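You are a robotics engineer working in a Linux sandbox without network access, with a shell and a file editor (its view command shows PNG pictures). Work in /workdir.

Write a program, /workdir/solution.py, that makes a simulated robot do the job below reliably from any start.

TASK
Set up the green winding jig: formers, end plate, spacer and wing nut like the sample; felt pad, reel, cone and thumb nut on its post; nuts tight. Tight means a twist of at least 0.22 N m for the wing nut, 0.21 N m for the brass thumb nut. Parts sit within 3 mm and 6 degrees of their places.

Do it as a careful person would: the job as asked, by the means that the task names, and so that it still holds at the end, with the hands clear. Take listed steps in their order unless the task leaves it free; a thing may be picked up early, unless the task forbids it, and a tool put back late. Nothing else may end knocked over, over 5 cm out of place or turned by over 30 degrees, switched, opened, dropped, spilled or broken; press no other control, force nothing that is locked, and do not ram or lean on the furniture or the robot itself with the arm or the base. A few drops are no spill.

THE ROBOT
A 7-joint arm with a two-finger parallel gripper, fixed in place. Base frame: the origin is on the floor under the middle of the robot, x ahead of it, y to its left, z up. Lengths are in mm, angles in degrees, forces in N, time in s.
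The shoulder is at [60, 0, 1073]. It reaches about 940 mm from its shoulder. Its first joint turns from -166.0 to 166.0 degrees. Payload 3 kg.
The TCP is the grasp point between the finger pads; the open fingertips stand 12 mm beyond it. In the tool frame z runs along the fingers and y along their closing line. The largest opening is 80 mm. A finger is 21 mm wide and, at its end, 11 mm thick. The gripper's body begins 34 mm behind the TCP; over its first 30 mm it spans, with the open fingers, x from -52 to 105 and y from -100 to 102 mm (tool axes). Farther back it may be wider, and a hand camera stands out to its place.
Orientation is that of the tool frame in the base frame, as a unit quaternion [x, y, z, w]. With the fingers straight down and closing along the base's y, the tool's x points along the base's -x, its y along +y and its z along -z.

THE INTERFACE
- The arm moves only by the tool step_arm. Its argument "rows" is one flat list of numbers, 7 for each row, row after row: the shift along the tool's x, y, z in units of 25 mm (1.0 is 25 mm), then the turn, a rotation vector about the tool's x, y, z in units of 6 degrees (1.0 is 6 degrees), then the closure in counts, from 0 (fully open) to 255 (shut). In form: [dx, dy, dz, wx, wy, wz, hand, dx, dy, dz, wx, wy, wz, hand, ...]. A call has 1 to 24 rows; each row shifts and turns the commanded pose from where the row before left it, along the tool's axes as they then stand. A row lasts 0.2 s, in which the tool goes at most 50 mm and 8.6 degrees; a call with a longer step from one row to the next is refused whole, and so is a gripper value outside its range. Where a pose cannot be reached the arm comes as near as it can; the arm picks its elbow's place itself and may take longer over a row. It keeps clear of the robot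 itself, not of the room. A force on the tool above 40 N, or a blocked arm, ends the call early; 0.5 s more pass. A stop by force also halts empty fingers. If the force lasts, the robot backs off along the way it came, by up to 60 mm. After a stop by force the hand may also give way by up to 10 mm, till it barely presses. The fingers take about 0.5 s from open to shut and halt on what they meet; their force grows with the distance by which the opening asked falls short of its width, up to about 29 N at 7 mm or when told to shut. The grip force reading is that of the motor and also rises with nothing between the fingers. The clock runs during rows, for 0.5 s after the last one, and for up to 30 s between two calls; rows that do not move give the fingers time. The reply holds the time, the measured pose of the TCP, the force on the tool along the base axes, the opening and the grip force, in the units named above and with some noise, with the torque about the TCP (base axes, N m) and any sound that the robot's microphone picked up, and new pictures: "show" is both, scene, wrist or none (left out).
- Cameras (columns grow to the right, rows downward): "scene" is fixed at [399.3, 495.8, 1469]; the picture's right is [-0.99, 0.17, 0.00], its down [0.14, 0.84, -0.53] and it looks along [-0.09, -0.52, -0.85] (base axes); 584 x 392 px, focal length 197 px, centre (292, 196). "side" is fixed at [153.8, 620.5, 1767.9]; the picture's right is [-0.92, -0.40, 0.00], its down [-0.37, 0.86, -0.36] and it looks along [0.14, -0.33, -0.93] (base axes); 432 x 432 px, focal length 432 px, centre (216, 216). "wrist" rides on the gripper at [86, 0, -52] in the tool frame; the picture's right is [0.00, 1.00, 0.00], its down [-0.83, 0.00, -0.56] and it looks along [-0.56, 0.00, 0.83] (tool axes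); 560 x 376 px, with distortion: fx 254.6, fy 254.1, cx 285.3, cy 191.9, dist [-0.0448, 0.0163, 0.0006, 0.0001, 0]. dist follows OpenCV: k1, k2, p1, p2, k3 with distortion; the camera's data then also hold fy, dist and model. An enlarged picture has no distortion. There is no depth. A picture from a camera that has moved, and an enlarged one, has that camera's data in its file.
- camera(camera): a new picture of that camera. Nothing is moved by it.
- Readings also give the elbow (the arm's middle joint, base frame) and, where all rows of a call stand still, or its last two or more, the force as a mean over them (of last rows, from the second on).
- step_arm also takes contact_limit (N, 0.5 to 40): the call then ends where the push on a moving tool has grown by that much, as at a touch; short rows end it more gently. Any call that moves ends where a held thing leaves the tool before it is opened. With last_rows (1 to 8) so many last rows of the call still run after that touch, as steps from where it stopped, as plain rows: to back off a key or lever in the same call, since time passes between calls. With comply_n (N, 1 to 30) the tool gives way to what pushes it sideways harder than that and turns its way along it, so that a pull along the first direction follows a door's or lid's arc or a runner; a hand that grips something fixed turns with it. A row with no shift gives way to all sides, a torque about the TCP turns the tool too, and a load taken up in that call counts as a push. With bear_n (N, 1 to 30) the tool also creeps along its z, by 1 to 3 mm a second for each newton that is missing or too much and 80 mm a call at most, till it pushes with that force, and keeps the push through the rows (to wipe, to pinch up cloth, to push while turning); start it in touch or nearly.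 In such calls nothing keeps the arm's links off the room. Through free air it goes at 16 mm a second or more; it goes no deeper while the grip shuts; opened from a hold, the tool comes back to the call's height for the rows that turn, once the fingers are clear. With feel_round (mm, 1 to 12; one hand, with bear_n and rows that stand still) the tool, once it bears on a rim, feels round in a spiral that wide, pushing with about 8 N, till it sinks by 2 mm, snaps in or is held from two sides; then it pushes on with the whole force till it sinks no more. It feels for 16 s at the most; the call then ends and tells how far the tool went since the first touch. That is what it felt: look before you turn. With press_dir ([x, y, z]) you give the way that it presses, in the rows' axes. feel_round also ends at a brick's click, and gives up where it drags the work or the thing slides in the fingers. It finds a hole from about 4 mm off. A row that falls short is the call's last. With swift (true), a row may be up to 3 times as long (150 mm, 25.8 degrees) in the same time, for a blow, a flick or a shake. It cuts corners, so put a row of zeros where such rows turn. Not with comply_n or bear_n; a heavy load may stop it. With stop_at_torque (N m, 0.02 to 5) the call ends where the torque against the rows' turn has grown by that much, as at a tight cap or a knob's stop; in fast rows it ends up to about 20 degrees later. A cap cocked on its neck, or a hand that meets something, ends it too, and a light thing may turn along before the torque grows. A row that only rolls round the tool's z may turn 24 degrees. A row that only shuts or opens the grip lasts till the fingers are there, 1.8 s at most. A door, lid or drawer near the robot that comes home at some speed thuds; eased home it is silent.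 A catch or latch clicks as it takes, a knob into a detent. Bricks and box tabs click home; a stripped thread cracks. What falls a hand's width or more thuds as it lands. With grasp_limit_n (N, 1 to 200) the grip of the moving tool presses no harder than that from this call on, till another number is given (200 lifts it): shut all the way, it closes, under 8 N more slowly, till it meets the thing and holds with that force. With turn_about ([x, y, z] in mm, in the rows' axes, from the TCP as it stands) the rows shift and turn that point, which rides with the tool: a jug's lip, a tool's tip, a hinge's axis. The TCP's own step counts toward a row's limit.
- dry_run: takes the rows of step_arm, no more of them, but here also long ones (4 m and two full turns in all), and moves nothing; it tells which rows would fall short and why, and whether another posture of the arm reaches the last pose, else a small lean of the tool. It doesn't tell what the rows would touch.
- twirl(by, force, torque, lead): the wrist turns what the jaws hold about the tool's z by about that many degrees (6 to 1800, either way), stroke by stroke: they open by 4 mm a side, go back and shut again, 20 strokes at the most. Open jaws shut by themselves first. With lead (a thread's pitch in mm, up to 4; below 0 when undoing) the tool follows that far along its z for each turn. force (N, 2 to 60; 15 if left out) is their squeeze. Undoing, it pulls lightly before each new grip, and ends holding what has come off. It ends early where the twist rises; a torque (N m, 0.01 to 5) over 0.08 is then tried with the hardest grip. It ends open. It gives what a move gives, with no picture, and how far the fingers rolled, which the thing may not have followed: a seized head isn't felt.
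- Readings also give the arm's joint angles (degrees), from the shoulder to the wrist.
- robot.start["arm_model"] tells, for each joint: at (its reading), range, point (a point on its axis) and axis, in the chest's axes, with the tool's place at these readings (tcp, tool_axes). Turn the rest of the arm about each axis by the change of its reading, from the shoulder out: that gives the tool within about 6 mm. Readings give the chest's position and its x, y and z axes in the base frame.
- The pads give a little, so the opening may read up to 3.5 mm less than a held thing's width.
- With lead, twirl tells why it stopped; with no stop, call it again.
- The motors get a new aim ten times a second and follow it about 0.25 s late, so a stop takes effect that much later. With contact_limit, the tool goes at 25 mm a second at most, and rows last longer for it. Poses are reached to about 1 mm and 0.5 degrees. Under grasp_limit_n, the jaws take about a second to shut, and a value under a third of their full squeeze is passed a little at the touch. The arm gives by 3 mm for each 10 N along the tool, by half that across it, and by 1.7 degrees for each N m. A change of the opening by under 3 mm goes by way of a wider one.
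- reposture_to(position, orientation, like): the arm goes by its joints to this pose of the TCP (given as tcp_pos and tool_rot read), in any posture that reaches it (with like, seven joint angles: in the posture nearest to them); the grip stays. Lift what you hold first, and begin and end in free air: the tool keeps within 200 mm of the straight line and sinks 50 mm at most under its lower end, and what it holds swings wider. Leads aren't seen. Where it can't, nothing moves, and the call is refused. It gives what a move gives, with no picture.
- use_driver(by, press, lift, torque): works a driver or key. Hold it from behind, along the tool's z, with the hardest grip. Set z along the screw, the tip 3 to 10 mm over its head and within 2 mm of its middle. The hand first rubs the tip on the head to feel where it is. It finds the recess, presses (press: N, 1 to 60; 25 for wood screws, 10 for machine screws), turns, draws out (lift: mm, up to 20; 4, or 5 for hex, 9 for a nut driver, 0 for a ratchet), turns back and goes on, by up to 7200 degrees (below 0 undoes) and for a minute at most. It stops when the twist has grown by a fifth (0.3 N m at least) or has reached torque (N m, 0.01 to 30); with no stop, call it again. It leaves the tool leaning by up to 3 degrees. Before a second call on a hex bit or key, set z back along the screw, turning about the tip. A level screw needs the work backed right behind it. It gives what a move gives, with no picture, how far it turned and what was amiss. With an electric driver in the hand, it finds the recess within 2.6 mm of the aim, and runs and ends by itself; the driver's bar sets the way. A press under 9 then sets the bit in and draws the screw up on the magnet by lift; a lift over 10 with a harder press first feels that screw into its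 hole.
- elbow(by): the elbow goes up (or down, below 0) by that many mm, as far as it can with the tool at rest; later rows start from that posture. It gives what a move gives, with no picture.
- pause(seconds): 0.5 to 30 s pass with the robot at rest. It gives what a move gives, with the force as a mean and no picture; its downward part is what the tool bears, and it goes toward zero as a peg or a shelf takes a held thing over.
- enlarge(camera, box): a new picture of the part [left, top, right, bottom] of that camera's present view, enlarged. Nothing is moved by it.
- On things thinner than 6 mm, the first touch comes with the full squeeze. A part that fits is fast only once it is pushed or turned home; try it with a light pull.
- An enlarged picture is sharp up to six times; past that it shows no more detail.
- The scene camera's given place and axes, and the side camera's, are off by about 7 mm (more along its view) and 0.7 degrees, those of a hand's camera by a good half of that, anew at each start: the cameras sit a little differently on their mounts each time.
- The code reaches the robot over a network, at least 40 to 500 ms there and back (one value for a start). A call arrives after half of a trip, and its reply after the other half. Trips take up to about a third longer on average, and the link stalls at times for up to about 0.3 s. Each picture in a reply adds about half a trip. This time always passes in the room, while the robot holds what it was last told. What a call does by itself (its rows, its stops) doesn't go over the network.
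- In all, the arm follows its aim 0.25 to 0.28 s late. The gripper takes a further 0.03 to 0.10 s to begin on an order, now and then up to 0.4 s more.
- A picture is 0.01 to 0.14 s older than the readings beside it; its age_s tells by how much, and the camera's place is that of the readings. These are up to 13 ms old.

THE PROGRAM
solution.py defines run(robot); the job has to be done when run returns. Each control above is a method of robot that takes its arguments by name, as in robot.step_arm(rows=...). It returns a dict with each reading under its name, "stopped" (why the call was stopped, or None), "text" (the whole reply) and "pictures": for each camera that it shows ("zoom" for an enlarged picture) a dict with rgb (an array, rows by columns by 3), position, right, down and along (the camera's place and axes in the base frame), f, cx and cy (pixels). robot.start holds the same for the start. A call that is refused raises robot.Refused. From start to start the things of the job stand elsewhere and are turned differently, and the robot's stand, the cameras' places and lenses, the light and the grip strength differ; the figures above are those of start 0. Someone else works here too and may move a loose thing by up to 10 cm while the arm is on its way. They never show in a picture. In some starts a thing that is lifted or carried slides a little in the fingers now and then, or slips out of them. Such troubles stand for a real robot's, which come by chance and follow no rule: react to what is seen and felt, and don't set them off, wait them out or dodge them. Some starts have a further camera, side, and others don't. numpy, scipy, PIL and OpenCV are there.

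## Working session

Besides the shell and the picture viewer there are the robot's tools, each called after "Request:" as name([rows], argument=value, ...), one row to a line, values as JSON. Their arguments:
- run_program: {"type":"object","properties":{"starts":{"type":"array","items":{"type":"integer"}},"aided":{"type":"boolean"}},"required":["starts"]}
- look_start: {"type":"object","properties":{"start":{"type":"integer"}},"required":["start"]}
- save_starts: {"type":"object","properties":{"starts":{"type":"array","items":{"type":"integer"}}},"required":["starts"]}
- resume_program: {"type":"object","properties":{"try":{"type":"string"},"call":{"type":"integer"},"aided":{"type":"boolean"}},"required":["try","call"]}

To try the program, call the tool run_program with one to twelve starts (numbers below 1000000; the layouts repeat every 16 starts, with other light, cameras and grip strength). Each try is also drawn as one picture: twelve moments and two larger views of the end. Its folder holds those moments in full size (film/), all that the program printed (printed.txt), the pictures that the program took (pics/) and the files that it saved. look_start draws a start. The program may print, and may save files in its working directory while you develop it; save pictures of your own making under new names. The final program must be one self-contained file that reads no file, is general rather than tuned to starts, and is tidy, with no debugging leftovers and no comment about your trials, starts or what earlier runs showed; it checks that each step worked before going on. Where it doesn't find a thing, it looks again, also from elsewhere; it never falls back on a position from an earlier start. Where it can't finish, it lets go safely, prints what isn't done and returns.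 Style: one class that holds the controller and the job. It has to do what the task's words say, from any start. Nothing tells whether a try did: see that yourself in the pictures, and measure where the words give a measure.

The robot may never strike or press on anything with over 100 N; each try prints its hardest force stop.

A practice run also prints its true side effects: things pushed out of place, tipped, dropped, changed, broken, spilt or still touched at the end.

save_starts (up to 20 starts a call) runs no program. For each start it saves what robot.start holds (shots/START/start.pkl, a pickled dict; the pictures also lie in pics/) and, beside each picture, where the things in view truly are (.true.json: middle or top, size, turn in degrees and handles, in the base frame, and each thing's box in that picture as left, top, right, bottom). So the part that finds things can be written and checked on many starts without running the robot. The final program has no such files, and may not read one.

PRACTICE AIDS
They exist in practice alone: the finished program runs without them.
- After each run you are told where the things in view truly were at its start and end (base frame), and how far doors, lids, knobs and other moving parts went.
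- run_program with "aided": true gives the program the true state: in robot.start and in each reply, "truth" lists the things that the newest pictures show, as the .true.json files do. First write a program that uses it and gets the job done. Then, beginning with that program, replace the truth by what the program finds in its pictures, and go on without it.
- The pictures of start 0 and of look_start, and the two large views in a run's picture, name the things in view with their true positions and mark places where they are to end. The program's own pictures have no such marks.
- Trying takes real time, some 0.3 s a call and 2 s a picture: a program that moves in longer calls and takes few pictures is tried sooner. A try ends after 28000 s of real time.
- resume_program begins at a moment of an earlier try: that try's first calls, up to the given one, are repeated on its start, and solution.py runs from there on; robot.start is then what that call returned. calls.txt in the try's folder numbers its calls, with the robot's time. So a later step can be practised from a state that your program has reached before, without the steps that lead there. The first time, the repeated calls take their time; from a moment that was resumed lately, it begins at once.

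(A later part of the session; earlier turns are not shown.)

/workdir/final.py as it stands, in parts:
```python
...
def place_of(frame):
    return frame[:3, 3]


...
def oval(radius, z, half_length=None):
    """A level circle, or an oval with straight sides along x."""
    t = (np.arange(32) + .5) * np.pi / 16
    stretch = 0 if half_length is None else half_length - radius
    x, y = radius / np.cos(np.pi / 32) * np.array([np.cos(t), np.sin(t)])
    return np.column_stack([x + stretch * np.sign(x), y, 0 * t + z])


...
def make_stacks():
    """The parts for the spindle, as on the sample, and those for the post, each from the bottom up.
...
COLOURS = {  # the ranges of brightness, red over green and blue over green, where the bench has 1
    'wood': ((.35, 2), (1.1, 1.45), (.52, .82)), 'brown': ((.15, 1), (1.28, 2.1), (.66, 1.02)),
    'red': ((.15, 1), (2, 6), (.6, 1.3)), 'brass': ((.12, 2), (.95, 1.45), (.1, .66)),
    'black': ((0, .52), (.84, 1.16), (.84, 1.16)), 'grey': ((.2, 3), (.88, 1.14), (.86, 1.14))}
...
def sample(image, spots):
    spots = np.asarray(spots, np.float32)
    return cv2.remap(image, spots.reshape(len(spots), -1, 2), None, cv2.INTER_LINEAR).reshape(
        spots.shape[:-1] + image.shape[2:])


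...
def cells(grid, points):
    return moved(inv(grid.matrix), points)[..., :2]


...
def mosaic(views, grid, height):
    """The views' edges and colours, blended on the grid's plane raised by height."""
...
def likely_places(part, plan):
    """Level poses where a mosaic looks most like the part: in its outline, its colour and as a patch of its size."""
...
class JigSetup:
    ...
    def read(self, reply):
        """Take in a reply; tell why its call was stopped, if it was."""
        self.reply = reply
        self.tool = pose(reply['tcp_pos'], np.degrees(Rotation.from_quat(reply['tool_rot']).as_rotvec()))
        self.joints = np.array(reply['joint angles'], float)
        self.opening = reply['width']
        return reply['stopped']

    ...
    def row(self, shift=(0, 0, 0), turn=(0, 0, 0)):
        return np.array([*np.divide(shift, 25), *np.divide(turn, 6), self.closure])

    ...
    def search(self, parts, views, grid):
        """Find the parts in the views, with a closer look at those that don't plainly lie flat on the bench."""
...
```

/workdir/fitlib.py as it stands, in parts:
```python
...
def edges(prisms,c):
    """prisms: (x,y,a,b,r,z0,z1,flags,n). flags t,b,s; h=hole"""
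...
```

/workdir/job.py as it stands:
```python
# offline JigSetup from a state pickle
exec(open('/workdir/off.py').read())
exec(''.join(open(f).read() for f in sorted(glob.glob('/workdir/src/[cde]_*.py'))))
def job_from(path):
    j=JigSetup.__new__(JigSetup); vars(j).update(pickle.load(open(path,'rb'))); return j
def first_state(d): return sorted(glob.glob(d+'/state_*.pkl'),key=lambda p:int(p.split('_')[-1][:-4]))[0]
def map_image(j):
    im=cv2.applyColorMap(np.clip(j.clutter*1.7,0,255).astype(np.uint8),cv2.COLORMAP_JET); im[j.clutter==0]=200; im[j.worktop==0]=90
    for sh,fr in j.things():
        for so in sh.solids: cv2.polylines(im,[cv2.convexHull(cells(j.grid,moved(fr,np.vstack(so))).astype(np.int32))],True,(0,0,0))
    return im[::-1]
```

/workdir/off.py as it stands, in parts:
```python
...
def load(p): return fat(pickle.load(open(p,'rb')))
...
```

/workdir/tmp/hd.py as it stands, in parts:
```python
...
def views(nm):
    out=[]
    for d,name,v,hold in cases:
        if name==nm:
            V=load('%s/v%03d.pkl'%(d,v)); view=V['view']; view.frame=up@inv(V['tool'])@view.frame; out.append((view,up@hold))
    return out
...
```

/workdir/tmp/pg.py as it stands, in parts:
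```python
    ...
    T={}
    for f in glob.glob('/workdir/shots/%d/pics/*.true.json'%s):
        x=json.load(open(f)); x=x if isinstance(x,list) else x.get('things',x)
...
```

```bash
cd /workdir && cat src/c_arm.py src/z_dev.py
```

```text
class JigSetup:
    """The arm's controller and the job."""

    def __init__(self, robot):
        self.robot = robot
        self.chain = Record(**{key: np.array(value, float) for key, value in robot.start['arm_model'].items()})
        self.chest = np.array(robot.start['chest position'], float)
        self.read(robot.start)
        self.aim, self.closure = self.tool, 0
        self.mount, self.white = np.eye(4), np.ones(3, np.float32)
        self.bench, self.surveys = USUAL_BENCH, 0
        self.jig = self.grid = self.clutter = self.worktop = None
        self.stacks = make_stacks()
        self.parts = [part for stack in self.stacks for part in stack]
        self.held = None
        self.to_do = ([f'mounting the {part.name}' for part in self.parts]
                      + [f'tightening the {stack[-1].name}' for stack in self.stacks])

    # ------------------------------------------------------------ the arm

    def read(self, reply):
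        """Take in a reply; tell why its call was stopped, if it was."""
        self.reply = reply
        self.tool = pose(reply['tcp_pos'], np.degrees(Rotation.from_quat(reply['tool_rot']).as_rotvec()))
        self.joints = np.array(reply['joint angles'], float)
        self.opening = reply['width']
        return reply['stopped']

    def forward(self, joints):
        """The tool's pose at these joint angles, and its rate of change with each."""
        frame, points, axes = pose(self.chest), [], []
        for point, axis, change in zip(self.chain.point, unit(self.chain.axis), joints - self.chain.at):
            points.append(moved(frame, point))
            axes.append(frame[:3, :3] @ axis)
            frame = frame @ pose(point, axis * change) @ pose(-point)
        tool = pose(self.chain.tcp)
        tool[:3, :3] = self.chain.tool_axes.T
        tool = frame @ tool
        return tool, np.hstack([np.radians(np.cross(axes, place_of(tool) - points)), 4 * np.array(axes)]).T

    def posture(self, target, spare=15):
        """Joint angles with the elbow up that reach the target with the wrist spare from its stops; or None."""
        bearing = bearing_of(place_of(target) - SHOULDER)
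        joints = np.array([bearing, 25, 0, 100, 0, 55, bearing + 180 - yaw_of(target)])
        low, high = self.chain.range.T
        for _ in range(25):
            tool, rates = self.forward(joints)
            error = np.append(place_of(target) - place_of(tool), 4 * rotation_of(target @ inv(tool)))
            if norm(error) < 1:
                joints[6] = wrapped(joints[6] - (low[6] + high[6]) / 2) + (low[6] + high[6]) / 2
                return joints if low[6] + spare < joints[6] < high[6] - spare else None
            rates[:, 2] *= .3
            step = rates.T @ np.linalg.solve(rates @ rates.T + .1 * np.eye(6), error) * [1, 1, .3, 1, 1, 1, 1]
            joints += step * min(1, 25 / np.abs(step).max())
            joints[:6] = np.clip(joints[:6], low[:6] + [3, 3, 3, 30, 3, 5], high[:6] - 3)
        return None

    def overhead(self, target):
        """The pose at travel height above the target."""
        return raised(target, max(0, self.bench + TRAVEL_HEIGHT - target[2, 3]))

    def reaches(self, target):
        """Whether the arm gets to the target and to above it, with the hand's body clear of the bench."""
        return body_of(target)[:, 2].min() > self.bench + 2 and all(
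            self.posture(tool) is not None for tool in (target, self.overhead(target)))

    def row(self, shift=(0, 0, 0), turn=(0, 0, 0)):
        return np.array([*np.divide(shift, 25), *np.divide(turn, 6), self.closure])

    def send(self, rows, **options):
        """Run rows and keep track of the commanded pose; tell why they ended early, if they did."""
        for first in range(0, len(rows), 24):
            batch = rows[first:first + 24]
            stopped = self.read(self.robot.step_arm(rows=np.ravel(batch).tolist(), show='none', **options))
            for row in batch:
                self.aim = self.aim @ pose(25 * row[:3], 6 * row[3:6])
            if 'bear_n' in options:
                self.aim = raised(self.aim, self.tool[2, 3] - self.aim[2, 3])
            if stopped or not is_near(self.tool, self.aim, 12, 7):
                self.aim = self.tool
                return stopped or 'the arm fell short'
        return None

    def follow(self, waypoints, pace=45, **options):
        """Go through the poses in straight lines, by at most pace a row; tell why that was stopped, if it was."""
        rows, here = [], self.aim
        for there in waypoints:
            change = inv(here) @ there
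            shift, turn = place_of(change), rotation_of(change)
            count = int(max(norm(shift) / pace, norm(turn) / 8)) + 1
            rows += [self.row(moved(spin(-turn * i / count), shift / count), turn / count) for i in range(count)]
            here = there
        return self.send(rows, **options)

    def lower(self, target):
        """Go down to the target or to a touch that is felt twice; tell how far above the target that is."""
        stopped = self.follow([target], pace=5, contact_limit=4)
        if 'force' in str(stopped) and self.tool[2, 3] > target[2, 3] + 1.5:
            self.follow([target], pace=5, contact_limit=4)
        return self.tool[2, 3] - target[2, 3]

    def rise(self):
        if self.tool[2, 3] < self.bench + TRAVEL_HEIGHT - 15:
            self.follow([raised(self.aim, 8), self.overhead(self.aim)])

    def swing(self, target):
        """Rise and go above the target by the joints, which also puts the elbow up; tell if that went through."""
        target = self.overhead(target)
        joints = self.posture(target, spare=8)
        if joints is None:
            return False
        self.rise()
        try:
            stopped = self.read(self.robot.reposture_to(
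                position=place_of(target).tolist(), orientation=Rotation.from_matrix(target[:3, :3]).as_quat().tolist(),
                like=joints.tolist()))
        except self.robot.Refused:
            return False
        self.aim = self.tool if stopped else target
        return not stopped

    def set_jaws(self, opening):
        self.closure = int(np.clip(round((80 - opening) / 80 * 255), 0, 255))
        self.send([self.row()])

    # ------------------------------------------------------------ taking pictures

    def picture(self, centre=None, span=None):
        """The hand camera's view, or an enlarged one that shows span to each side of a point."""
        if centre is None:
            reply = self.robot.camera(camera='wrist')
        else:
            whole = self.robot.start['pictures']['wrist']
            camera, limits = self.tool @ CAMERA @ self.mount, np.array(whole['rgb'].shape[1::-1])
            spot = pixels(np.array([[whole['f'], 0, whole['cx']], [0, whole['f'], whole['cy']], Z]), camera, centre)
            half = max(span * whole['f'] / norm(centre - place_of(camera)), 31) * np.array([1.3, 1])
            half = np.minimum(half, limits / 2)
            spot = np.clip(spot, half, limits - half)
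            reply = self.robot.enlarge(camera='wrist', box=[int(side) for side in (*spot - half, *spot + half)])
        view = self.corrected(make_view(next(iter(reply['pictures'].values()))))
        slack = (6 if self.clutter is None else 1) * np.array(list(product((-1, 1), repeat=3)))
        for solid in fingers(self.opening):
            corners = (np.vstack(solid)[:, None] + slack).reshape(-1, 3)
            cover(view.clear, pixels(view.lens, view.frame, moved(self.tool, corners)), 0)
        return view

    def corrected(self, view):
        """The view with the camera's measured mount, and its colours as shares of the bench's."""
        view.frame, view.rgb = view.frame @ self.mount, view.rgb / self.white
        return view

    def sight(self, point, distance, turn, lean):
        """Bring the camera to this distance from the point, turned from the way outward; tell if it got there."""
        tool = pointing_down((0, 0, 0), bearing_of(point - SHOULDER) + turn, lean)
        return self.swing(pose(point - moved(tool, place_of(CAMERA) + distance * moved(spin(-20 * Y), Z))) @ tool)

    def view_from_above(self, spots, height=330):
        """Whole pictures straight down onto each of the spots, or as near to them as the arm gets."""
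        views, visited = [], []
        self.set_jaws(80)
        for spot in spots:
            outward = (spot - SHOULDER)[:2]
            spot = np.append(SHOULDER[:2] + unit(outward) * np.clip(norm(outward), 340, 770), self.bench)
            if all(norm(spot - other) > 80 for other in visited) and self.sight(spot, height, -90, 20):
                visited.append(spot)
                views.append(self.picture())
        return views

    def view_round(self, point, span, stations, count):
        """Up to count enlarged pictures of the point, from those stations (turn, lean) that the arm gets to."""
        views = []
        for turn, lean in stations:
            if len(views) < count and self.sight(point, 300, turn, lean):
                views.append(self.picture(point, span))
        return views

    def survey(self):
        """Pictures of all the bench round the jig, each time from somewhat other places."""
        self.surveys += 1
        shift = moved(spin(137 * self.surveys * Z), 60 * X) * (self.surveys > 1)
        return self.view_from_above([moved(self.jig, shift + (x, y, 0)) for i, x in enumerate(np.linspace(280, -600, 6))
                                     for y in (130, -50, -230)[::(-1) ** i]])



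# ======== development wrapper
import pickle as _pickle, time as _time, functools as _ft, traceback as _tb
_log = open('log.txt', 'w'); _t0 = _time.time(); _depth = [0]
def note(*a): print('  ' * _depth[0], *a, file=_log, flush=True)
def _slim(o):
    if isinstance(o, Record) and hasattr(o, 'tone'):
        return dict(VIEW=1, rgb=np.clip(o.rgb * _white[0] + .5, 0, 255).astype(np.uint8), lens=o.lens, frame=o.frame, clear=(o.clear > .5))
    if isinstance(o, dict): return {k: _slim(v) for k, v in o.items()}
    if isinstance(o, (list, tuple)): return [_slim(v) for v in o]
    return o
def keep(name, o): _pickle.dump(_slim(o), open(name + '.pkl', 'wb'))
def _f(o):
    if isinstance(o, np.ndarray) and o.shape == (4, 4):
        return '<%.1f %.1f %.1f y%.1f t%.1f>' % (*o[:3, 3], yaw_of(o), 180 - tilt_of(o) if o[2, 2] < -.7 else tilt_of(o))
    if isinstance(o, np.ndarray): return str(o.round(1).tolist()) if o.size < 9 else 'array'
    if isinstance(o, Record):
        if hasattr(o, 'name'): return o.name
        if hasattr(o, 'tone'): return 'view%s' % getattr(o, 'n', '')
        if hasattr(o, 'planes'): return 'shape'
        return '{' + ' '.join(k + '=' + _f(v) for k, v in vars(o).items()) + '}'
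    if isinstance(o, (list, tuple)): return '[' + ' '.join(_f(v) for v in o[:7]) + (' ..%d]' % len(o) if len(o) > 7 else ']')
    if isinstance(o, (float, np.floating)): return '%.2f' % o
    return str(o)[:60]
class _Spy:
    def __init__(s, r): s._r = r; s.start = r.start; s.Refused = r.Refused; s.truth = {}; s.n = 0
    def __getattr__(s, n):
        def call(**k):
            s.n += 1
            try: r = getattr(s._r, n)(**k)
            except s.Refused as e: note('#', n, 'REFUSED', e); raise
            for t in r.get('truth', []): s.truth[t['name']] = t
            if n not in ('camera', 'enlarge'):
                q = pose(r['tcp_pos'], np.degrees(Rotation.from_quat(r['tool_rot']).as_rotvec()))
                note('#%d' % s.n, n[:4], len(k.get('rows', [])) // 7, {a: b for a, b in k.items() if a not in ('rows', 'show', 'like', 'position', 'orientation')} or '', 't%.0f' % r['clock'], _f(q), 'F', r['ft_force'], 'Tz', r['torque'][2], 'w', r['width'], r['finger_force'],
                     'q', np.round(r['joint angles']).astype(int).tolist(), (r['stopped'] or '')[:70], r.get('sound', ''))
            return r
        return call
def _trace(fn, skip):
    @_ft.wraps(fn)
    def g(*a, **k):
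        note('>', fn.__name__, ' '.join(_f(x) for x in a[skip:]), ' '.join(n + '=' + _f(v) for n, v in k.items())); _depth[0] += 1; t = _time.process_time()
        try: r = fn(*a, **k)
        finally: _depth[0] -= 1
        note('<', fn.__name__, _f(r), 'cpu %.1f real %.0f' % (_time.process_time() - t, _time.time() - _t0)); return r
    return g
def _result(fn):
    def g(*a, **k):
        r = fn(*a, **k); note('=', fn.__name__, _f(a[2]) if fn.__name__ == 'fit' else '', _f(r)); return r
    return g
fit = _result(fit); sweep = _result(sweep); spot_jig = _result(spot_jig); solve_mount = _result(solve_mount); has_colour = _result(has_colour)
_QUIET = 'read forward posture overhead reaches row send follow settle rise swing set_jaws picture corrected sight rough_jig_poses __init__ things is_vacant seat_of relief hills shortfall crowding hover_over grasps with_mounted deepest still_holds roll let_go is_possible wrist_room turned lose grip_again approach'.split()
_QUIET += globals().get('_MORE_QUIET', [])
for _n, _fn in list(vars(JigSetup).items()):
    if callable(_fn) and _n not in _QUIET and not isinstance(_fn, staticmethod): setattr(JigSetup, _n, _trace(_fn, 1))
_picture = JigSetup.picture; _count = [0]; _white = [1]
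def _pic(self, *a, **k):
    v = _picture(self, *a, **k); _count[0] += 1; v.n = _count[0]; _white[0] = self.white
    keep('v%03d' % v.n, dict(view=v, tool=self.tool, opening=self.opening, truth=dict(self.robot.truth), mount=self.mount, white=self.white)); return v
JigSetup.picture = _pic
_send = JigSetup.send; _swing = JigSetup.swing
def _err(self): note('  err', (place_of(self.tool) - place_of(self.aim)).round(1).tolist(), rotation_of(self.tool @ inv(self.aim)).round(1).tolist())
def _send2(self, *a, **k):
    r = _send(self, *a, **k)
    if r: note('  STOPTEXT', r)
    else: _err(self)
    return r
def _swing2(self, *a, **k):
    r = _swing(self, *a, **k)
    if r: _err(self)
    return r
JigSetup.send = _send2; JigSetup.swing = _swing2
def _state(job): return {k: v for k, v in vars(job).items() if k not in ('robot', 'reply')}
_install = JigSetup.install
def _inst(self, part):
    _pickle.dump(_state(self), open('state_%s_%d.pkl' % (part.name.replace(' ', '_'), self.robot.n), 'wb'))
    return _install(self, part)
JigSetup.install = _inst
def run(robot):
    job = JigSetup(_Spy(robot))
    try: job.run()
    except Exception: note(_tb.format_exc()); print(_tb.format_exc()[-600:])
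    note('END real %.0f cpu %.0f' % (_time.time() - _t0, _time.process_time()))
```

```bash
cd /workdir && cat src/e_handle.py
```

```text
    # ------------------------------------------------------------ handling parts

    def pick_up(self, part):
        """Take the part from where it lies, after a last look at it; tell if it is in the hand."""
        hills = self.hills(self.relief(self.things(part)))
        grasp = self.choose(part, hills, self.grasps(part))
        if not grasp:
            self.draw_nearer(part, hills)
            return False
        part.tried.append(grasp.tool)
        if not self.approach(self.hover_over(hills, grasp.tool, grasp.opening), grasp.opening):
            return False
        guesses = [part.frame] if part.reversible else [part.frame, overturned(part, part.frame)]
        seen, _ = self.look_again(part, guesses, reach=6)
        if seen.support < .5 or not is_near(seen.frame, part.frame, 15, 45):
            self.lose(part, place_of(part.frame))
            return False
        target, part.frame = seen.frame @ inv(part.frame) @ grasp.tool, seen.frame
        if self.follow([backed(target, norm(place_of(self.aim) - place_of(grasp.tool)))]) or self.lower(target) > 2.5:
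            return False
        self.set_jaws(0)
        self.lose(part, place_of(part.frame))
        if not part.width - 5 < self.opening < grasp.span + 3:
            self.set_jaws(grasp.opening)
            return False
        part.tried.pop()
        self.held = Record(part=part, hold=inv(raised(target, self.tool[2, 3] - target[2, 3])) @ target @ grasp.hold,
                           width=self.opening)
        return True

    def draw_nearer(self, part, hills):
        """Pull a part that no grasp reaches toward the robot, with the shut fingers pressed on its top."""
        top = moved(part.frame, part.shape.points)
        top = top[top[:, 2] > top[:, 2].max() - 1]
        nearest = top[norm(top - SHOULDER, axis=1).argmin()]
        spot = nearest + 10 * unit(top.mean(0) - nearest)
        pull = pose(50 * unit((SHOULDER - spot) * (1, 1, 0)))
        options = []
        for turn, lean in product((0, -12, 12), (20, 30, 37, 44)):
            tool = pointing_down(spot, bearing_of(spot - SHOULDER) + turn, lean) @ pose((10.5, 0, -FINGERTIP))
            options.append(Record(tool=tool, opening=0, cost=lean / 2 + self.crowding(hills, pull @ tool, 0)))
        press = self.choose(part, hills, options)
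        if press and self.approach(self.hover_over(hills, press.tool, 0), 0):
            part.tried.append(press.tool)
            if self.lower(raised(press.tool, -3)) < 5:
                self.follow([pull @ self.aim], pace=6, bear_n=6, press_dir=(-press.tool[2, :3]).tolist())
            self.rise()
            self.lose(part, place_of(part.frame))

    def approach(self, hover, opening):
        """Come down from above to the pose, with the jaws this wide; tell if that went through."""
        if not self.swing(hover):
            return False
        self.set_jaws(opening)
        return not self.follow([hover])

    def still_holds(self):
        """Whether the held part is still between the fingers; if not, it is looked for next under the hand."""
        if self.held and (self.opening < self.held.part.width - 6 or 'left the tool' in str(self.reply['stopped'])):
            self.lose(self.held.part, place_of(self.tool))
            self.held = None
            self.rise()
        return self.held is not None

    def carry(self, target, hills):
        """Take the held part to above the target, clear of everything on the way; tell if it got there."""
        start, part = self.aim, self.held.part
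        corners = self.route(place_of(start), place_of(target), part.shape.radius)
        lengths = np.append(0, np.cumsum(norm(np.diff(corners, axis=0)[:, :2], axis=1) + 1))
        turn = (wrapped(bearing_of(place_of(target) - SHOULDER) - bearing_of(place_of(start) - SHOULDER))
                + self.joints[6] - self.posture(target)[6])
        turn += wrapped(yaw_of(target) - yaw_of(start) - turn)
        rest = rotation_of(inv(spin(turn * Z) @ start) @ target)
        shares = np.linspace(0, 1, int(max(lengths[-1] / 28, (abs(turn) + norm(rest)) / 7.5)) + 2)
        places = interpolate.interp1d(lengths / lengths[-1], corners, axis=0)(shares)
        path = [pose(place, share * turn * Z) @ spin(rotation_of(start)) @ spin(share * rest)
                for place, share in zip(places, shares)]
        load = np.vstack([finger_skin(round(self.opening)), moved(self.held.hold, part.shape.points)])
        needed = np.maximum(self.bench + 75, [
            tool[2, 3] + self.shortfall(hills, np.vstack([moved(tool, load), body_of(tool)])).max() for tool in path])
        heights = np.minimum(np.maximum.accumulate(needed), np.maximum.accumulate(needed[::-1])[::-1])
        heights = ndimage.maximum_filter(heights, 3)
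        path = [raised(tool, height - tool[2, 3]) for tool, height in zip(path, heights)]
        stopped = any(self.posture(tool, spare=0) is None for tool in path) or self.follow(path, pace=40)
        if stopped and self.still_holds():
            stopped = not self.swing(target) or self.follow(path[-1:])
        return self.still_holds() and not stopped

    def measure_hold(self):
        """Measure the held part's pose in the hand, with no more slip than the picture proves; tell if it shows."""
        part, upright = self.held.part, spin(180 * X)
        frame = upright @ self.held.hold
        view = self.picture(moved(self.tool @ self.held.hold, part.shape.middle), part.shape.radius + 10)
        view.frame = upright @ inv(self.tool) @ view.frame
        pivot, best = pose(moved(frame, part.grip * Z)), None
        for pitches, rises, freedom, lead in (([0], [0], SLIDING, 0), ([0], range(-9, 5), SLIPPING, .04),
                                              (range(-48, 49, 6), range(-9, 5), SWINGING, .08)):
            guesses = [pivot @ spin(pitch * Y) @ inv(pivot) @ frame for pitch in pitches]
            guesses = sweep(part.shape, [view], guesses, 9, rises, cell=.6, keep=3)
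            found = best_fit(part.shape, guesses + [frame], [view], freedom)
            best = found if not best or found.support > best.support + lead else best
        if best.support > .45:
            self.held.hold = upright @ best.frame
        return best.support > .45

    def let_go(self):
        self.set_jaws(self.held.width + 14)
        self.held = None

    def landing(self, load, hills):
        """The tool's pose that stands the held part, as upright as the hand can, on a free spot; or None."""
        part, hold = self.held.part, self.held.hold
        lean = np.clip(lean_of(inv(hold)), *LEAN_LIMITS)
        for spot in self.free_spots(part):
            options = []
            for turn in range(-180, 180, 20):
                tool = pointing_down((0, 0, 0), yaw_of(self.tool) + turn, lean)
                middle, lowest = moved(tool @ hold, part.shape.middle), moved(tool, load)[:, 2].min()
                tool = pose(spot - (*middle[:2], lowest - .5)) @ tool
                options.append((self.crowding(hills, tool, self.opening + 14) + abs(turn) / 180, tool))
            for cost, tool in sorted(options, key=lambda option: option[0]):
                if cost < 8 and self.reaches(tool):
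                    return tool
        return None

    def set_down(self):
        """Put the held part down on a free spot, or else under the hand; then see how it lies."""
        part, hold = self.held.part, self.held.hold
        hills = self.hills(self.relief(self.things()))
        load = np.vstack([moved(hold, part.shape.corners), finger_skin(round(self.opening))])
        tool = self.landing(load, hills)
        if tool is None or not self.carry(tool, hills) or self.follow([self.hover_over(hills, tool, self.opening)]):
            tool = self.aim
        if self.still_holds():
            self.lower(raised(tool, self.bench - moved(tool, load)[:, 2].min() + .5))
            self.let_go()
            self.lose(part, np.append(moved(self.tool @ hold, part.shape.middle)[:2], self.bench))
            self.examine(part, part.last_place)

    def yaw_for_pin(self, part):
        """The held part's yaw on the jig that leaves the hand most room as it goes down the pin; or None."""
        if part.stroke:
            return self.wrist_room(part)[0] - yaw_of(self.jig) - yaw_of(inv(self.held.hold))
        heights = self.relief(self.things())
        axis = np.round(cells(self.grid, place_of(self.seat_of(part)))).astype(int).tolist()
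        hills = self.hills(cv2.circle(heights, axis, int(45 / self.grid.cell), 0, cv2.FILLED))
        options = []
        for yaw in (90, 270) if part.period else range(0, 360, 10):
            tool = self.deepest(part, yaw)
            joints = self.posture(tool)
            if joints is not None:
                detour = abs(joints[6] - self.joints[6]) / 300
                options.append((self.crowding(hills, tool, self.opening + 14) + detour, yaw))
        return min(options)[1] if options else None

    def deepest(self, part, yaw):
        """The tool's pose with the held part on its seat or in the thread's start, or the palm just over the pin."""
        tool = self.seat_of(part, yaw) @ inv(self.held.hold)
        if part.stroke:
            return raised(tool, part.pin.tip - NUT_ENTRY - part.seat)
        return raised(tool, max(0, self.bench + part.pin.tip - PALM + 2 - tool[2, 3]))

    def put_on_pin(self):
        """Carry the held part to its pin and slide it down, or start it on the thread; tell if it is on."""
        part = self.held.part
        yaw = self.yaw_for_pin(part)
        if yaw is None:
            return False
        above = raised(self.seat_of(part, yaw), part.pin.tip + 5 - part.seat)
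        if not self.carry(above @ inv(self.held.hold), self.hills(self.relief(self.things()))):
            return False
        for _ in range(3):
            if not (self.still_holds() and self.measure_hold() and self.is_mountable(part, self.held.hold)):
                break
            start = above @ inv(self.held.hold)
            if not self.follow([start], pace=10) and self.slide_on(part, self.deepest(part, yaw)):
                return True
            if self.still_holds():
                self.follow([raised(self.aim, start[2, 3] + 15 - self.aim[2, 3])], pace=15)
        return False

    def slide_on(self, part, target):
        """Go down the pin to the target, feeling for the way where the part catches; tell if it got there."""
        push, width, tolerance = (6, 2, 1.5) if part.stroke else (8, 3, 3.5)
        left, before = self.lower(target), np.inf
        while self.still_holds() and tolerance < left < before - 1:
            self.send([self.row()] * 4, bear_n=push, feel_round=width)
            left, before = self.tool[2, 3] - target[2, 3], left
        if not self.held or left > tolerance:
            return False
        if part.stroke:
            axis = pose(place_of(self.held.hold))
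            turns = np.linspace(0, self.wrist_room(part)[1], 24)
            self.follow([self.aim @ axis @ spin(turn * Z) @ inv(axis) for turn in turns], bear_n=3)
        elif before < np.inf:
            self.follow([raised(target, left + 1)])
        return True

    def install(self, part):
        """Get the part to its seat, each time going on from how it is seen to lie; tell if it sits there."""
        for _ in range(14):
            if part.frame is None and not self.find(part):
                break
            height = self.height_on_pin(part)
            if height is not None and height < part.leeway:
                part.frame, part.mounted = part.frame if part.stroke else self.seat_of(part), True
                break
            if height is not None and part.stroke and height < part.pin.tip - part.seat:
                self.run_down(part, height)
            elif self.pick_up(part):
                if self.is_mountable(part, self.held.hold) and self.put_on_pin():
                    self.let_go()
                    self.look_at_pin(part)
                elif self.still_holds():
                    self.set_down()
        return part.mounted

    # ------------------------------------------------------------ the nuts

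    def wrist_room(self, nut):
        """The tool's first yaw and the length for strokes that keep off the spindle and the wrist's stops."""
        low, high = self.chain.range[6]
        outward = bearing_of(place_of(self.seat_of(nut)) - SHOULDER) + 180 - (low + high) / 2
        middle = wrapped(outward - yaw_of(self.jig) - 180) if nut.pin is POST else -25
        limit = (high - low) / 2.25
        first, last = np.clip([middle - nut.stroke / 2, middle + nut.stroke / 2], -limit, limit)
        return outward - first, last - first

    def roll(self, degrees, lead=0, pace=23, **options):
        """Turn the hand about its axis, above 0 to tighten, as it goes down by lead; tell if a twist ended it."""
        count = int(abs(degrees) / pace) + 1
        return 'torque' in str(self.send([self.row(lead / count * Z, degrees / count * Z)] * count, **options))

    def grip_nut(self, nut):
        """Take hold of the nut on its pin, square to any wings; tell if it is between the fingers."""
        yaw, _ = self.wrist_room(nut)
        yaw -= (yaw - yaw_of(nut.frame)) % nut.period if nut.period else 0
        height = max(self.height_on_pin(nut), 0) + nut.tip_height + FINGERTIP
        grip = pointing_down(place_of(self.seat_of(nut)) + height * Z, yaw)
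        if not self.approach(raised(grip, 30), 2 * nut.shape.radius + 10) or self.lower(grip) > 2.5:
            return False
        self.set_jaws(0)
        return abs(self.opening - nut.width) < 5

    def grip_again(self, nut):
        """Open the jaws, turn back toward the start of a stroke as far as any wings allow, and shut them."""
        turned = self.turned(nut)
        self.set_jaws(2 * nut.shape.radius + 10)
        self.roll(-nut.period * ((turned + 20) // nut.period) if nut.period else -turned)
        self.set_jaws(0)

    def turned(self, nut):
        """How far the hand has come in its stroke."""
        return (self.wrist_room(nut)[0] - yaw_of(self.aim) + 45) % 360 - 45

    def turn_on(self, nut, way):
        """Screw the gripped nut on by this many mm, stroke by stroke; tell if it met its seat before that."""
        _, stroke = self.wrist_room(nut)
        lowest = self.seat_of(nut)[2, 3] + nut.tip_height + FINGERTIP
        left = 360 * way / THREAD_PITCH
        while left > 0:
            if self.turned(nut) > stroke - 10:
                self.grip_again(nut)
            degrees = min(stroke - self.turned(nut), left)
            lead = np.clip(self.aim[2, 3] - lowest, 0, THREAD_PITCH * degrees / 360)
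            if self.roll(degrees, lead, stop_at_torque=.15):
                return True
            left -= degrees
        return False

    def leave_nut(self, nut):
        self.set_jaws(2 * nut.shape.radius + 10)
        self.look_at_pin(nut)

    def run_down(self, nut, height):
        """Screw the nut from this height down to just above its seat."""
        if self.grip_nut(nut):
            self.turn_on(nut, height - 1.3)
        self.leave_nut(nut)

    def twist_tight(self, nut):
        """Turn the seated nut slowly to well past tight; where the pads slip before that, feel if it is tight."""
        for share in (1.7, 1.7, 1.2):
            self.grip_again(nut)
            if self.roll(100, pace=2.2, stop_at_torque=share * nut.twist):
                return True
        return False

    def tighten(self, nut):
        """Screw the nut home and twist it; tell if it was felt to be tight and is seen on its seat."""
        for _ in range(3):
            if not self.install(nut):
                break
            tight = self.grip_nut(nut) and self.turn_on(nut, 5) and self.twist_tight(nut)
            self.leave_nut(nut)
            nut.mounted = False
            if tight and self.install(nut):
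                return True
        return False

    # ------------------------------------------------------------ the job

    def is_in_the_way(self, part):
        """Whether the part leans or lies on something, or will be hemmed in by the time that it is needed."""
        if tilt_of(part.frame) > 1 or part.frame[2, 3] > self.bench + 3:
            return True
        now, later = (self.choose(part, self.hills(self.relief(self.with_mounted(parts, part))), self.grasps(part))
                      for parts in ([], self.parts[:self.parts.index(part)]))
        return now and (not later or later.cost > max(now.cost, 6) + 3)

    def clear_the_way(self):
        """Move the parts that are in the way to free spots, the highest first."""
        known = [part for part in self.parts[1:] if part.frame is not None]
        for part in sorted(known, key=lambda part: -moved(part.frame, part.shape.middle)[2]):
            for _ in range(4):
                if (part.frame is None and not self.find(part)) or not self.is_in_the_way(part):
                    break
                if self.pick_up(part):
                    self.set_down()

    def work(self):
        """Do the job as far as it goes, and strike what is done off the list."""
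        views = self.find_jig()
        if views:
            self.map_bench(views)
            self.clear_the_way()
            for stack in self.stacks:
                for part in takewhile(self.install, stack):
                    self.to_do.remove(f'mounting the {part.name}')
            for *_, nut in self.stacks:
                if nut.mounted and self.tighten(nut):
                    self.to_do.remove(f'tightening the {nut.name}')

    def run(self):
        try:
            self.work()
        except self.robot.Refused as refusal:
            print('The robot refused a move:', refusal)
            if self.held:
                self.set_down()
        self.set_jaws(80)
        self.rise()
        print('Not done: ' + '; '.join(self.to_do) if self.to_do else 'The jig is set up and both nuts are tight.')


def run(robot):
    JigSetup(robot).run()
```

```bash
cd /workdir && cat col.py; cat devlib.py | head -40; ls runs/041_start116 | head -30; ls runs | tail -40; cat sm.py
```

```text
# colours of the parts in the survey mosaics, and the rank of the true lead
exec(open('/workdir/job.py').read())
import re
def survey_views(d):
    j=job_from(first_state(d)); L=open(d+'/log.txt').read()
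    a=L.index('> survey'); m=re.search(r'< survey \[view(\d+).*\.\.(\d+)\]',L[a:]); views=[]
    for n in [1]+list(range(int(m[1]),int(m[1])+int(m[2]))):
        v=load('%s/v%03d.pkl'%(d,n))['view']; v.frame=v.frame@j.mount; v.rgb=v.rgb/j.white; views.append(v)
    first={}
    for m in re.finditer(r'> is_in_the_way (.*?) *\n',L): pass
    return j,views,L
if __name__=='__main__':
  out={}
  for d in sys.argv[1:]:
    j,views,L=survey_views(d); s=int(d.split('start')[1])
    T=pickle.load(open('tmp/truth%d.pkl'%(s%16),'rb'))
    plans={h:mosaic(views,j.grid,h) for h in (9,15,44)}
    out[s]=(plans,T,j.jig)
    for h in plans: plans[h]=Record(grid=j.grid,edges=plans[h].edges.astype(np.complex64),rgb=plans[h].rgb.astype(np.float16))
    pickle.dump(out[s],open('tmp/plans%d.pkl'%s,'wb'))
import numpy as np, pickle, json
from scipy.spatial.transform import Rotation as Rot
def down(yaw, lean=0.0):
    """fingers down; tool x points along base direction yaw (deg). lean: turn about tool y"""
    a=np.radians(yaw)
    x=np.array([np.cos(a),np.sin(a),0]); z=np.array([0,0,-1.0])
    return np.column_stack([x,np.cross(z,x),z])@Rot.from_euler('y',lean,degrees=True).as_matrix()
class Dev:
    def __init__(s,robot):
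        s.r=robot; s.last=robot.start; s.hand=0 if robot.start['width']>79 else 255; s.n=0; s.sync()
    def sync(s):
        s.p=np.array(s.last['tcp_pos'],float); s.R=Rot.from_quat(s.last['tool_rot']).as_matrix()
    def rows_to(s,p,R,step=45,turn=8,p0=None,R0=None):
        p0=s.p if p0 is None else p0; R0=s.R if R0 is None else R0
        rv=Rot.from_matrix(R0.T@R).as_rotvec(); d=np.array(p)-p0
        n=max(1,int(np.ceil(max(np.linalg.norm(d)/step,np.degrees(np.linalg.norm(rv))/turn))))
        rows=[]
        for i in range(n):
            Ri=R0@Rot.from_rotvec(rv*i/n).as_matrix()
            rows.append(list(Ri.T@d/n/25)+list(np.degrees(rv)/n/6)+[s.hand])
        return rows
    def send(s,rows,show='none',**k):
        for i in range(0,len(rows),24):
            s.last=s.r.step_arm(rows=[float(v) for r in rows[i:i+24] for v in r],show=show if i+24>=len(rows) else 'none',**k)
            if s.last['stopped']: break
        s.sync(); return s.last
    def go(s,p,R=None,step=45,turn=8,show='none',settle=0,**k):
        R=s.R if R is None else R
        r=s.send(s.rows_to(p,R,step,turn)+[[0]*6+[s.hand]]*settle,show,**k)
        print('go',np.round(p,1),'err',np.round(s.p-p,2),np.round(np.degrees(Rot.from_matrix(s.R@R.T).as_rotvec()),2),'F',r['ft_force'],'T',r['torque'],'w',r['width'],r['finger_force'],'t',r['clock'],r['stopped'],r['joint angles'])
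        return r
    def grip(s,h,**k):
        s.hand=h; r=s.send([[0]*6+[h]],**k); print('grip',h,r['width'],r['finger_force'],r['stopped'],r['clock']); return r
    def save(s,name,r):
        pickle.dump(r,open(name+'.pkl','wb'))
def ray(c,u,v):
    d=np.array(c['right'])*(u-c['cx'])/c['f']+np.array(c['down'])*(v-c['cy'])/c['f']+np.array(c['along'])
    return np.array(c['position']),d
def onz(c,u,v,z):
    o,d=ray(c,u,v); return o+d*(z-o[2])/d[2]
calls.txt
film
film.png
log.txt
pics
printed.txt
solution.py
state_cone_326.pkl
state_end_plate_167.pkl
state_felt_pad_260.pkl
state_large_former_117.pkl
state_largest_former_100.pkl
state_reel_311.pkl
state_small_former_135.pkl
state_smallest_former_152.pkl
state_spacer_183.pkl
state_thumb_nut_344.pkl
state_thumb_nut_451.pkl
state_thumb_nut_469.pkl
state_wing_nut_198.pkl
state_wing_nut_424.pkl
state_wing_nut_451.pkl
v001.pkl
v002.pkl
v003.pkl
v004.pkl
v005.pkl
v006.pkl
v007.pkl
v008.pkl
036_start94
036_start95
037_start81
037_start82
037_start94
037_start95
038_start100
038_start101
038_start103
038_start104
038_start105
038_start111
038_start96
038_start98
039_start96
040_start112
040_start113
040_start114
040_start115
040_start118
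040_start122
040_start123
040_start125
041_start116
041_start117
041_start119
041_start120
041_start121
041_start124
041_start126
041_start127
042_start119
042_start124
043_start114
043_start124
044_start113
044_start124
045_start124
046_start124
046_start140
# compact story of a run
import re,sys
for d in sys.argv[1:]:
    out=[]; last=0; cur=''
    for l in open(d+'/log.txt'):
        w=l.split()
        if not w: continue
        if w[0]=='>' and w[1] in('install','tighten'): out.append('\n ' *0+('|' if w[1]=='install' else '||T ')+''.join(x[:5] for x in w[2:]))
        if w[0]=='>' and w[1]=='clear_the_way': out.append('|clear')
        if w[0]=='>' and w[1]=='pick_up': cur=''.join(x[:5] for x in w[2:])
        if w[0]=='<' and w[1] in('pick_up','put_on_pin','find','examine','slide_on','measure_hold','grip_nut','tighten'):
            if w[1]=='examine': out.append('x' if w[2]=='True' else 'X')
            elif w[1]=='pick_up': out.append(('p' if w[2]=='True' else 'PICKFAIL')+('(%s)'%cur if '|clear' in out and not any(o[0]=='|' for o in out[out.index('|clear')+1:]) else ''))
            elif w[1]=='find' or w[2]!='True': out.append(w[1]+('' if w[2]=='True' else '-FAIL'))
        if w[0]=='<' and w[1] in('set_down','survey','run_down'): out.append(w[1])
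        if w[0]=='STOPTEXT':
            if 'left the tool' in l: out.append('DROP')
            elif 'passed its limit' in l or 'blocked' in l: out.append('FORCE')
        if w[0][0]=='#' and 'feel_round' in l: out.append('f')
        if 'REFUSED' in l: out.append('REFUSED')
        if w[0]=='END': out.append(' '.join(w))
    print(d.split('_')[-1],' '.join(out))
```

```bash
cd /workdir && cat job.py; ls shots; ls shots/3/pics; python3 -c "
import json
t=json.load(open('shots/3/pics/000_scene.true.json'))
for x in t['things']: print({k:v for k,v in x.items() if k in ('name','centre','top','middle')})
"; nproc; free -g
```

```text
# offline JigSetup from a state pickle
exec(open('/workdir/off.py').read())
exec(''.join(open(f).read() for f in sorted(glob.glob('/workdir/src/[cde]_*.py'))))
def job_from(path):
    j=JigSetup.__new__(JigSetup); vars(j).update(pickle.load(open(path,'rb'))); return j
def first_state(d): return sorted(glob.glob(d+'/state_*.pkl'),key=lambda p:int(p.split('_')[-1][:-4]))[0]
def map_image(j):
    im=cv2.applyColorMap(np.clip(j.clutter*1.7,0,255).astype(np.uint8),cv2.COLORMAP_JET); im[j.clutter==0]=200; im[j.worktop==0]=90
    for sh,fr in j.things():
        for so in sh.solids: cv2.polylines(im,[cv2.convexHull(cells(j.grid,moved(fr,np.vstack(so))).astype(np.int32))],True,(0,0,0))
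    return im[::-1]
0
1
10
11
12
13
14
15
2
3
4
5
6
7
8
9
000_scene.json
000_scene.png
000_scene.true.json
000_side.json
000_side.png
000_side.true.json
000_wrist.json
000_wrist.png
000_wrist.true.json
{'name': 'largest former', 'centre': [727.0, 157.0, 767.0]}
{'name': 'large former', 'centre': [581.0, 302.0, 767.0]}
{'name': 'small former', 'centre': [806.0, 57.0, 767.0]}
{'name': 'smallest former', 'centre': [687.0, 251.0, 767.0]}
{'name': 'end plate', 'centre': [646.0, 437.0, 765.0]}
{'name': 'aluminium spacer', 'centre': [742.0, 352.0, 768.0]}
{'name': 'red felt pad', 'centre': [797.0, 231.0, 764.0]}
{'name': 'copper reel', 'centre': [871.0, 158.0, 782.0]}
{'name': 'black cone', 'centre': [315.0, 477.0, 768.0]}
{'name': 'wing nut', 'centre': [541.0, 499.0, 768.0]}
{'name': 'brass thumb nut', 'centre': [560.0, 390.0, 767.0]}
2
               total        used        free      shared  buff/cache   available
Mem:               3           0           3           0           0           3
Swap:              0           0           0
```

```bash
cd /workdir && cat > col.py <<'EOF'
# colours of the parts in the survey mosaics, and the rank of the true lead
exec(open('/workdir/job.py').read())
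import re, json
def survey_views(d):
    j=job_from(first_state(d)); L=open(d+'/log.txt').read()
    a=L.index('> survey'); m=re.search(r'< survey \[view(\d+).*\.\.(\d+)\]',L[a:]); views=[]
    for n in [1]+list(range(int(m[1]),int(m[1])+int(m[2]))):
        v=load('%s/v%03d.pkl'%(d,n))['view']; v.frame=v.frame@j.mount; v.rgb=v.rgb/j.white; views.append(v)
    return j,views,L
NAMES={'aluminium spacer':'spacer','red felt pad':'felt pad','copper reel':'reel','black cone':'cone','brass thumb nut':'thumb nut'}
def truth(s):
    T={}
    for f in glob.glob('shots/%d/pics/*.true.json'%(s%16)):
        for x in json.load(open(f))['things']:
            if 'centre' in x: T[NAMES.get(x['name'],x['name'])]=np.array(x['centre'])
    return T
if __name__=='__main__':
  for d in sys.argv[1:]:
    try: j,views,L=survey_views(d)
    except Exception as e: print(d,e); continue
    s=int(d.split('start')[1])
    plans={h:mosaic(views,j.grid,h) for h in (9,15,44)}
    for h in plans: plans[h]=dict(grid=j.grid,edges=plans[h].edges.astype(np.complex64),rgb=plans[h].rgb.astype(np.float16))
    pickle.dump((plans,truth(s)),open('tmp/plans%d.pkl'%s,'wb'))
EOF
time python3 col.py runs/038_* runs/040_* runs/041_* runs/046_start140 runs/036_* ; ls tmp/plans*; du -sh tmp runs; df -h . | tail -1
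```

```text
runs/046_start140 list index out of range
runs/036_start81 list index out of range
runs/036_start92 list index out of range
runs/036_start94 list index out of range
runs/036_start95 list index out of range
tmp/plans100.pkl
tmp/plans101.pkl
tmp/plans103.pkl
tmp/plans104.pkl
tmp/plans105.pkl
tmp/plans111.pkl
tmp/plans112.pkl
tmp/plans113.pkl
tmp/plans114.pkl
tmp/plans115.pkl
tmp/plans116.pkl
tmp/plans117.pkl
tmp/plans118.pkl
tmp/plans119.pkl
tmp/plans120.pkl
tmp/plans121.pkl
tmp/plans122.pkl
tmp/plans123.pkl
tmp/plans124.pkl
tmp/plans125.pkl
tmp/plans126.pkl
tmp/plans127.pkl
tmp/plans96.pkl
tmp/plans98.pkl
338M	tmp
11G	runs
/dev/vda        252G   12G   70G  15% /
real	0m48.949s
user	0m47.045s
sys	0m8.317s
```

```bash
cd /workdir && cat > col2.py <<'EOF'
exec(open('/workdir/job.py').read())
def plans_of(s):
    P,T=pickle.load(open('tmp/plans%d.pkl'%s,'rb'))
    return {h:Record(grid=p['grid'],edges=p['edges'],rgb=p['rgb'].astype(np.float32)) for h,p in P.items()},T
S=sorted(int(f[9:-4]) for f in glob.glob('tmp/plans*.pkl'))
parts=[p for st in make_stacks() for p in st]
if __name__=='__main__':
  for s in S:
    plans,T=plans_of(s); row=[]
    for name in ('thumb nut','largest former'):
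        part=[p for p in parts if p.name==name][0]
        if name not in T: row.append('-'); continue
        pl=plans[15]; pts=np.vstack([oval(r*part.width,0) for r in (.25,.33,.42)])+T[name]
        c=sample(pl.rgb,cells(pl.grid,pts))+.01
        row.append('%s br %s r/g %s b/g %s'%(name[:5],*[np.percentile(x,[15,50,85]).round(2) for x in (c.mean(1),c[:,0]/c[:,1],c[:,2]/c[:,1])]))
    ranks=[]
    for part in parts:
        if part.name not in T: ranks.append('-'); continue
        h=min((9,15,44),key=lambda l:abs(l-part.face)); g=likely_places(part,plans[h])
        d=[norm((place_of(x)-T[part.name])[:2]) for x in g]
        ranks.append(next((i for i,x in enumerate(d) if x<15),'X'))
    print(s,*row,ranks)
EOF
python3 col2.py
```

```text
96 thumb br [0.34 0.39 0.48] r/g [1.13 1.24 1.28] b/g [0.41 0.47 0.68] large br [0.78 0.8  0.82] r/g [1.27 1.27 1.28] b/g [0.65 0.66 0.67] [0, 0, 0, 0, 0, 0, 0, 0, 0, 0, 0]
98 thumb br [0.91 0.97 1.  ] r/g [1.08 1.1  1.14] b/g [0.55 0.61 0.64] large br [0.86 0.88 0.89] r/g [1.23 1.23 1.24] b/g [0.69 0.69 0.69] [0, 0, 0, 0, 0, 0, 0, 0, 0, 1, 0]
100 thumb br [0.26 0.41 0.54] r/g [1.15 1.27 1.39] b/g [0.4  0.52 0.71] large br [0.79 0.8  0.81] r/g [1.26 1.27 1.27] b/g [0.66 0.66 0.67] [0, 0, 0, 0, 0, 0, 0, 0, 0, 0, 1]
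101 thumb br [0.64 0.65 0.69] r/g [1.19 1.22 1.23] b/g [0.43 0.45 0.53] large br [0.76 0.77 0.79] r/g [1.24 1.25 1.25] b/g [0.68 0.68 0.69] [0, 0, 0, 0, 0, 0, 0, 0, 0, 0, 0]
103 thumb br [0.9  0.92 0.95] r/g [1.15 1.17 1.18] b/g [0.52 0.56 0.61] large br [0.78 0.79 0.8 ] r/g [1.26 1.27 1.27] b/g [0.66 0.67 0.67] [0, 0, 0, 0, 0, 0, 1, 0, 0, 0, 0]
104 thumb br [0.83 0.85 0.87] r/g [1.15 1.16 1.19] b/g [0.58 0.6  0.65] large br [0.79 0.82 0.83] r/g [1.26 1.26 1.27] b/g [0.67 0.68 0.68] [0, 0, 0, 0, 0, 0, 1, 0, 0, 0, 0]
105 thumb br [0.34 0.44 0.47] r/g [1.17 1.25 1.29] b/g [0.4  0.43 0.53] large br [0.79 0.8  0.82] r/g [1.26 1.26 1.27] b/g [0.67 0.67 0.68] [0, 0, 0, 0, 0, 0, 1, 0, 0, 0, 0]
111 thumb br [0.33 0.39 0.48] r/g [1.18 1.25 1.35] b/g [0.39 0.44 0.62] large br [0.78 0.8  0.81] r/g [1.25 1.26 1.26] b/g [0.68 0.68 0.69] [0, 0, 0, 0, 0, 0, 2, 0, 0, 1, 0]
112 thumb br [0.37 0.42 0.51] r/g [1.12 1.21 1.26] b/g [0.42 0.49 0.7 ] large br [0.8  0.82 0.84] r/g [1.25 1.26 1.27] b/g [0.66 0.66 0.67] [0, 0, 0, 0, 0, 0, 0, 0, 0, 0, 0]
113 thumb br [0.82 0.86 0.87] r/g [1.13 1.15 1.16] b/g [0.56 0.61 0.66] large br [0.82 0.83 0.84] r/g [1.26 1.26 1.27] b/g [0.67 0.67 0.67] [0, 0, 0, 0, 0, 0, 1, 0, 0, 0, 0]
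114 thumb br [0.88 0.92 0.95] r/g [1.12 1.15 1.19] b/g [0.46 0.51 0.59] large br [0.84 0.86 0.88] r/g [1.25 1.25 1.27] b/g [0.66 0.67 0.67] [0, 0, 0, 0, 0, 0, 0, 0, 0, 1, 0]
115 thumb br [0.76 0.79 0.8 ] r/g [1.16 1.18 1.19] b/g [0.54 0.57 0.59] large br [0.79 0.81 0.82] r/g [1.26 1.26 1.27] b/g [0.67 0.67 0.68] [0, 0, 0, 0, 0, 0, 1, 0, 0, 0, 0]
116 thumb br [0.27 0.41 0.53] r/g [1.15 1.28 1.39] b/g [0.4  0.5  0.67] large br [0.78 0.8  0.82] r/g [1.26 1.26 1.27] b/g [0.65 0.66 0.66] [0, 0, 0, 0, 0, 0, 0, 0, 0, 0, 1]
117 thumb br [0.71 0.72 0.73] r/g [1.19 1.21 1.22] b/g [0.43 0.45 0.54] large br [0.81 0.82 0.83] r/g [1.27 1.27 1.28] b/g [0.66 0.67 0.67] [0, 0, 0, 0, 0, 0, 0, 0, 0, 0, 0]
118 thumb br [0.81 0.84 0.86] r/g [1.18 1.2  1.22] b/g [0.46 0.49 0.56] large br [0.8  0.82 0.83] r/g [1.26 1.26 1.27] b/g [0.66 0.66 0.67] [0, 0, 0, 0, 0, 0, 0, 0, 0, 0, 0]
119 thumb br [0.88 0.91 0.95] r/g [1.18 1.21 1.21] b/g [0.49 0.52 0.58] large br [0.78 0.79 0.8 ] r/g [1.27 1.28 1.28] b/g [0.68 0.68 0.68] [0, 0, 0, 0, 0, 0, 1, 0, 0, 0, 0]
120 thumb br [0.82 0.85 0.88] r/g [1.17 1.2  1.21] b/g [0.57 0.59 0.63] large br [0.79 0.81 0.82] r/g [1.27 1.28 1.29] b/g [0.66 0.67 0.67] [0, 0, 0, 0, 0, 0, 2, 0, 0, 0, 0]
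121 thumb br [0.33 0.41 0.45] r/g [1.2  1.28 1.31] b/g [0.36 0.4  0.51] large br [0.77 0.78 0.8 ] r/g [1.27 1.28 1.29] b/g [0.65 0.65 0.65] [0, 0, 0, 0, 0, 0, 1, 0, 0, 0, 0]
122 thumb br [0.73 0.77 0.79] r/g [1.18 1.21 1.23] b/g [0.43 0.46 0.54] large br [0.78 0.8  0.81] r/g [1.26 1.27 1.28] b/g [0.65 0.65 0.66] [0, 0, 0, 0, 0, 0, 0, 0, 0, 0, 0]
123 thumb br [0.83 0.84 0.85] r/g [1.2  1.24 1.25] b/g [0.43 0.44 0.53] large br [0.82 0.85 0.86] r/g [1.27 1.28 1.28] b/g [0.65 0.66 0.66] [0, 0, 0, 0, 0, 0, 0, 0, 0, 0, 0]
124 thumb br [0.84 0.88 0.89] r/g [1.12 1.14 1.15] b/g [0.68 0.7  0.78] large br [0.83 0.84 0.85] r/g [1.26 1.26 1.27] b/g [0.66 0.66 0.67] [0, 0, 0, 0, 0, 0, 0, 0, 0, 0, 6]
125 thumb br [0.87 0.92 0.93] r/g [1.17 1.21 1.22] b/g [0.45 0.47 0.57] large br [0.8  0.82 0.84] r/g [1.27 1.28 1.28] b/g [0.65 0.65 0.65] [0, 0, 0, 0, 0, 0, 0, 0, 0, 0, 0]
126 thumb br [0.72 0.83 0.89] r/g [1.13 1.16 1.19] b/g [0.53 0.56 0.61] large br [0.78 0.79 0.8 ] r/g [1.24 1.25 1.26] b/g [0.67 0.68 0.68] [0, 0, 0, 0, 0, 0, 0, 0, 0, 0, 0]
127 thumb br [0.32 0.38 0.46] r/g [1.13 1.26 1.34] b/g [0.39 0.42 0.53] large br [0.87 0.88 0.89] r/g [1.23 1.24 1.25] b/g [0.67 0.68 0.68] [0, 0, 0, 0, 0, 0, 2, 0, 0, 0, 0]
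```

```bash
cd /workdir && cat > col3.py <<'EOF'
exec(open('/workdir/col2.py').read().split("if __name__")[0])
part=parts[-1]
for rng in [((.12, 2), (.95, 1.45), (.1, .66)),((.12, 2), (1.04, 1.45), (.1, .8)),((.12, 2), (.95, 1.45), (.1, .8)),((.12, 2), (1.04, 1.4), (.1, .76))]:
    COLOURS['brass']=rng; out=[]
    for s in S:
        plans,T=plans_of(s); g=likely_places(part,plans[15])
        g=[x for x in g if all(norm((place_of(x)-c)[:2])>12 for n,c in T.items() if n!='thumb nut')]
        d=[norm((place_of(x)-T[part.name])[:2]) for x in g]
        out.append(next((i for i,x in enumerate(d) if x<15),'X'))
    print(rng,out)
EOF
python3 col3.py
```

```text
((0.12, 2), (0.95, 1.45), (0.1, 0.66)) [0, 0, 1, 0, 0, 0, 0, 0, 0, 0, 0, 0, 1, 0, 0, 0, 0, 0, 0, 0, 5, 0, 0, 0]
((0.12, 2), (1.04, 1.45), (0.1, 0.8)) [0, 0, 7, 0, 0, 0, 0, 1, 0, 0, 0, 0, 7, 0, 0, 0, 0, 0, 0, 0, 0, 0, 0, 0]
((0.12, 2), (0.95, 1.45), (0.1, 0.8)) [0, 0, 7, 0, 0, 0, 0, 0, 0, 0, 0, 0, 7, 0, 0, 0, 0, 0, 0, 0, 0, 0, 0, 0]
((0.12, 2), (1.04, 1.4), (0.1, 0.76)) [2, 0, 'X', 0, 0, 0, 0, 1, 1, 0, 0, 0, 'X', 0, 0, 0, 0, 0, 0, 0, 0, 0, 0, 1]
```

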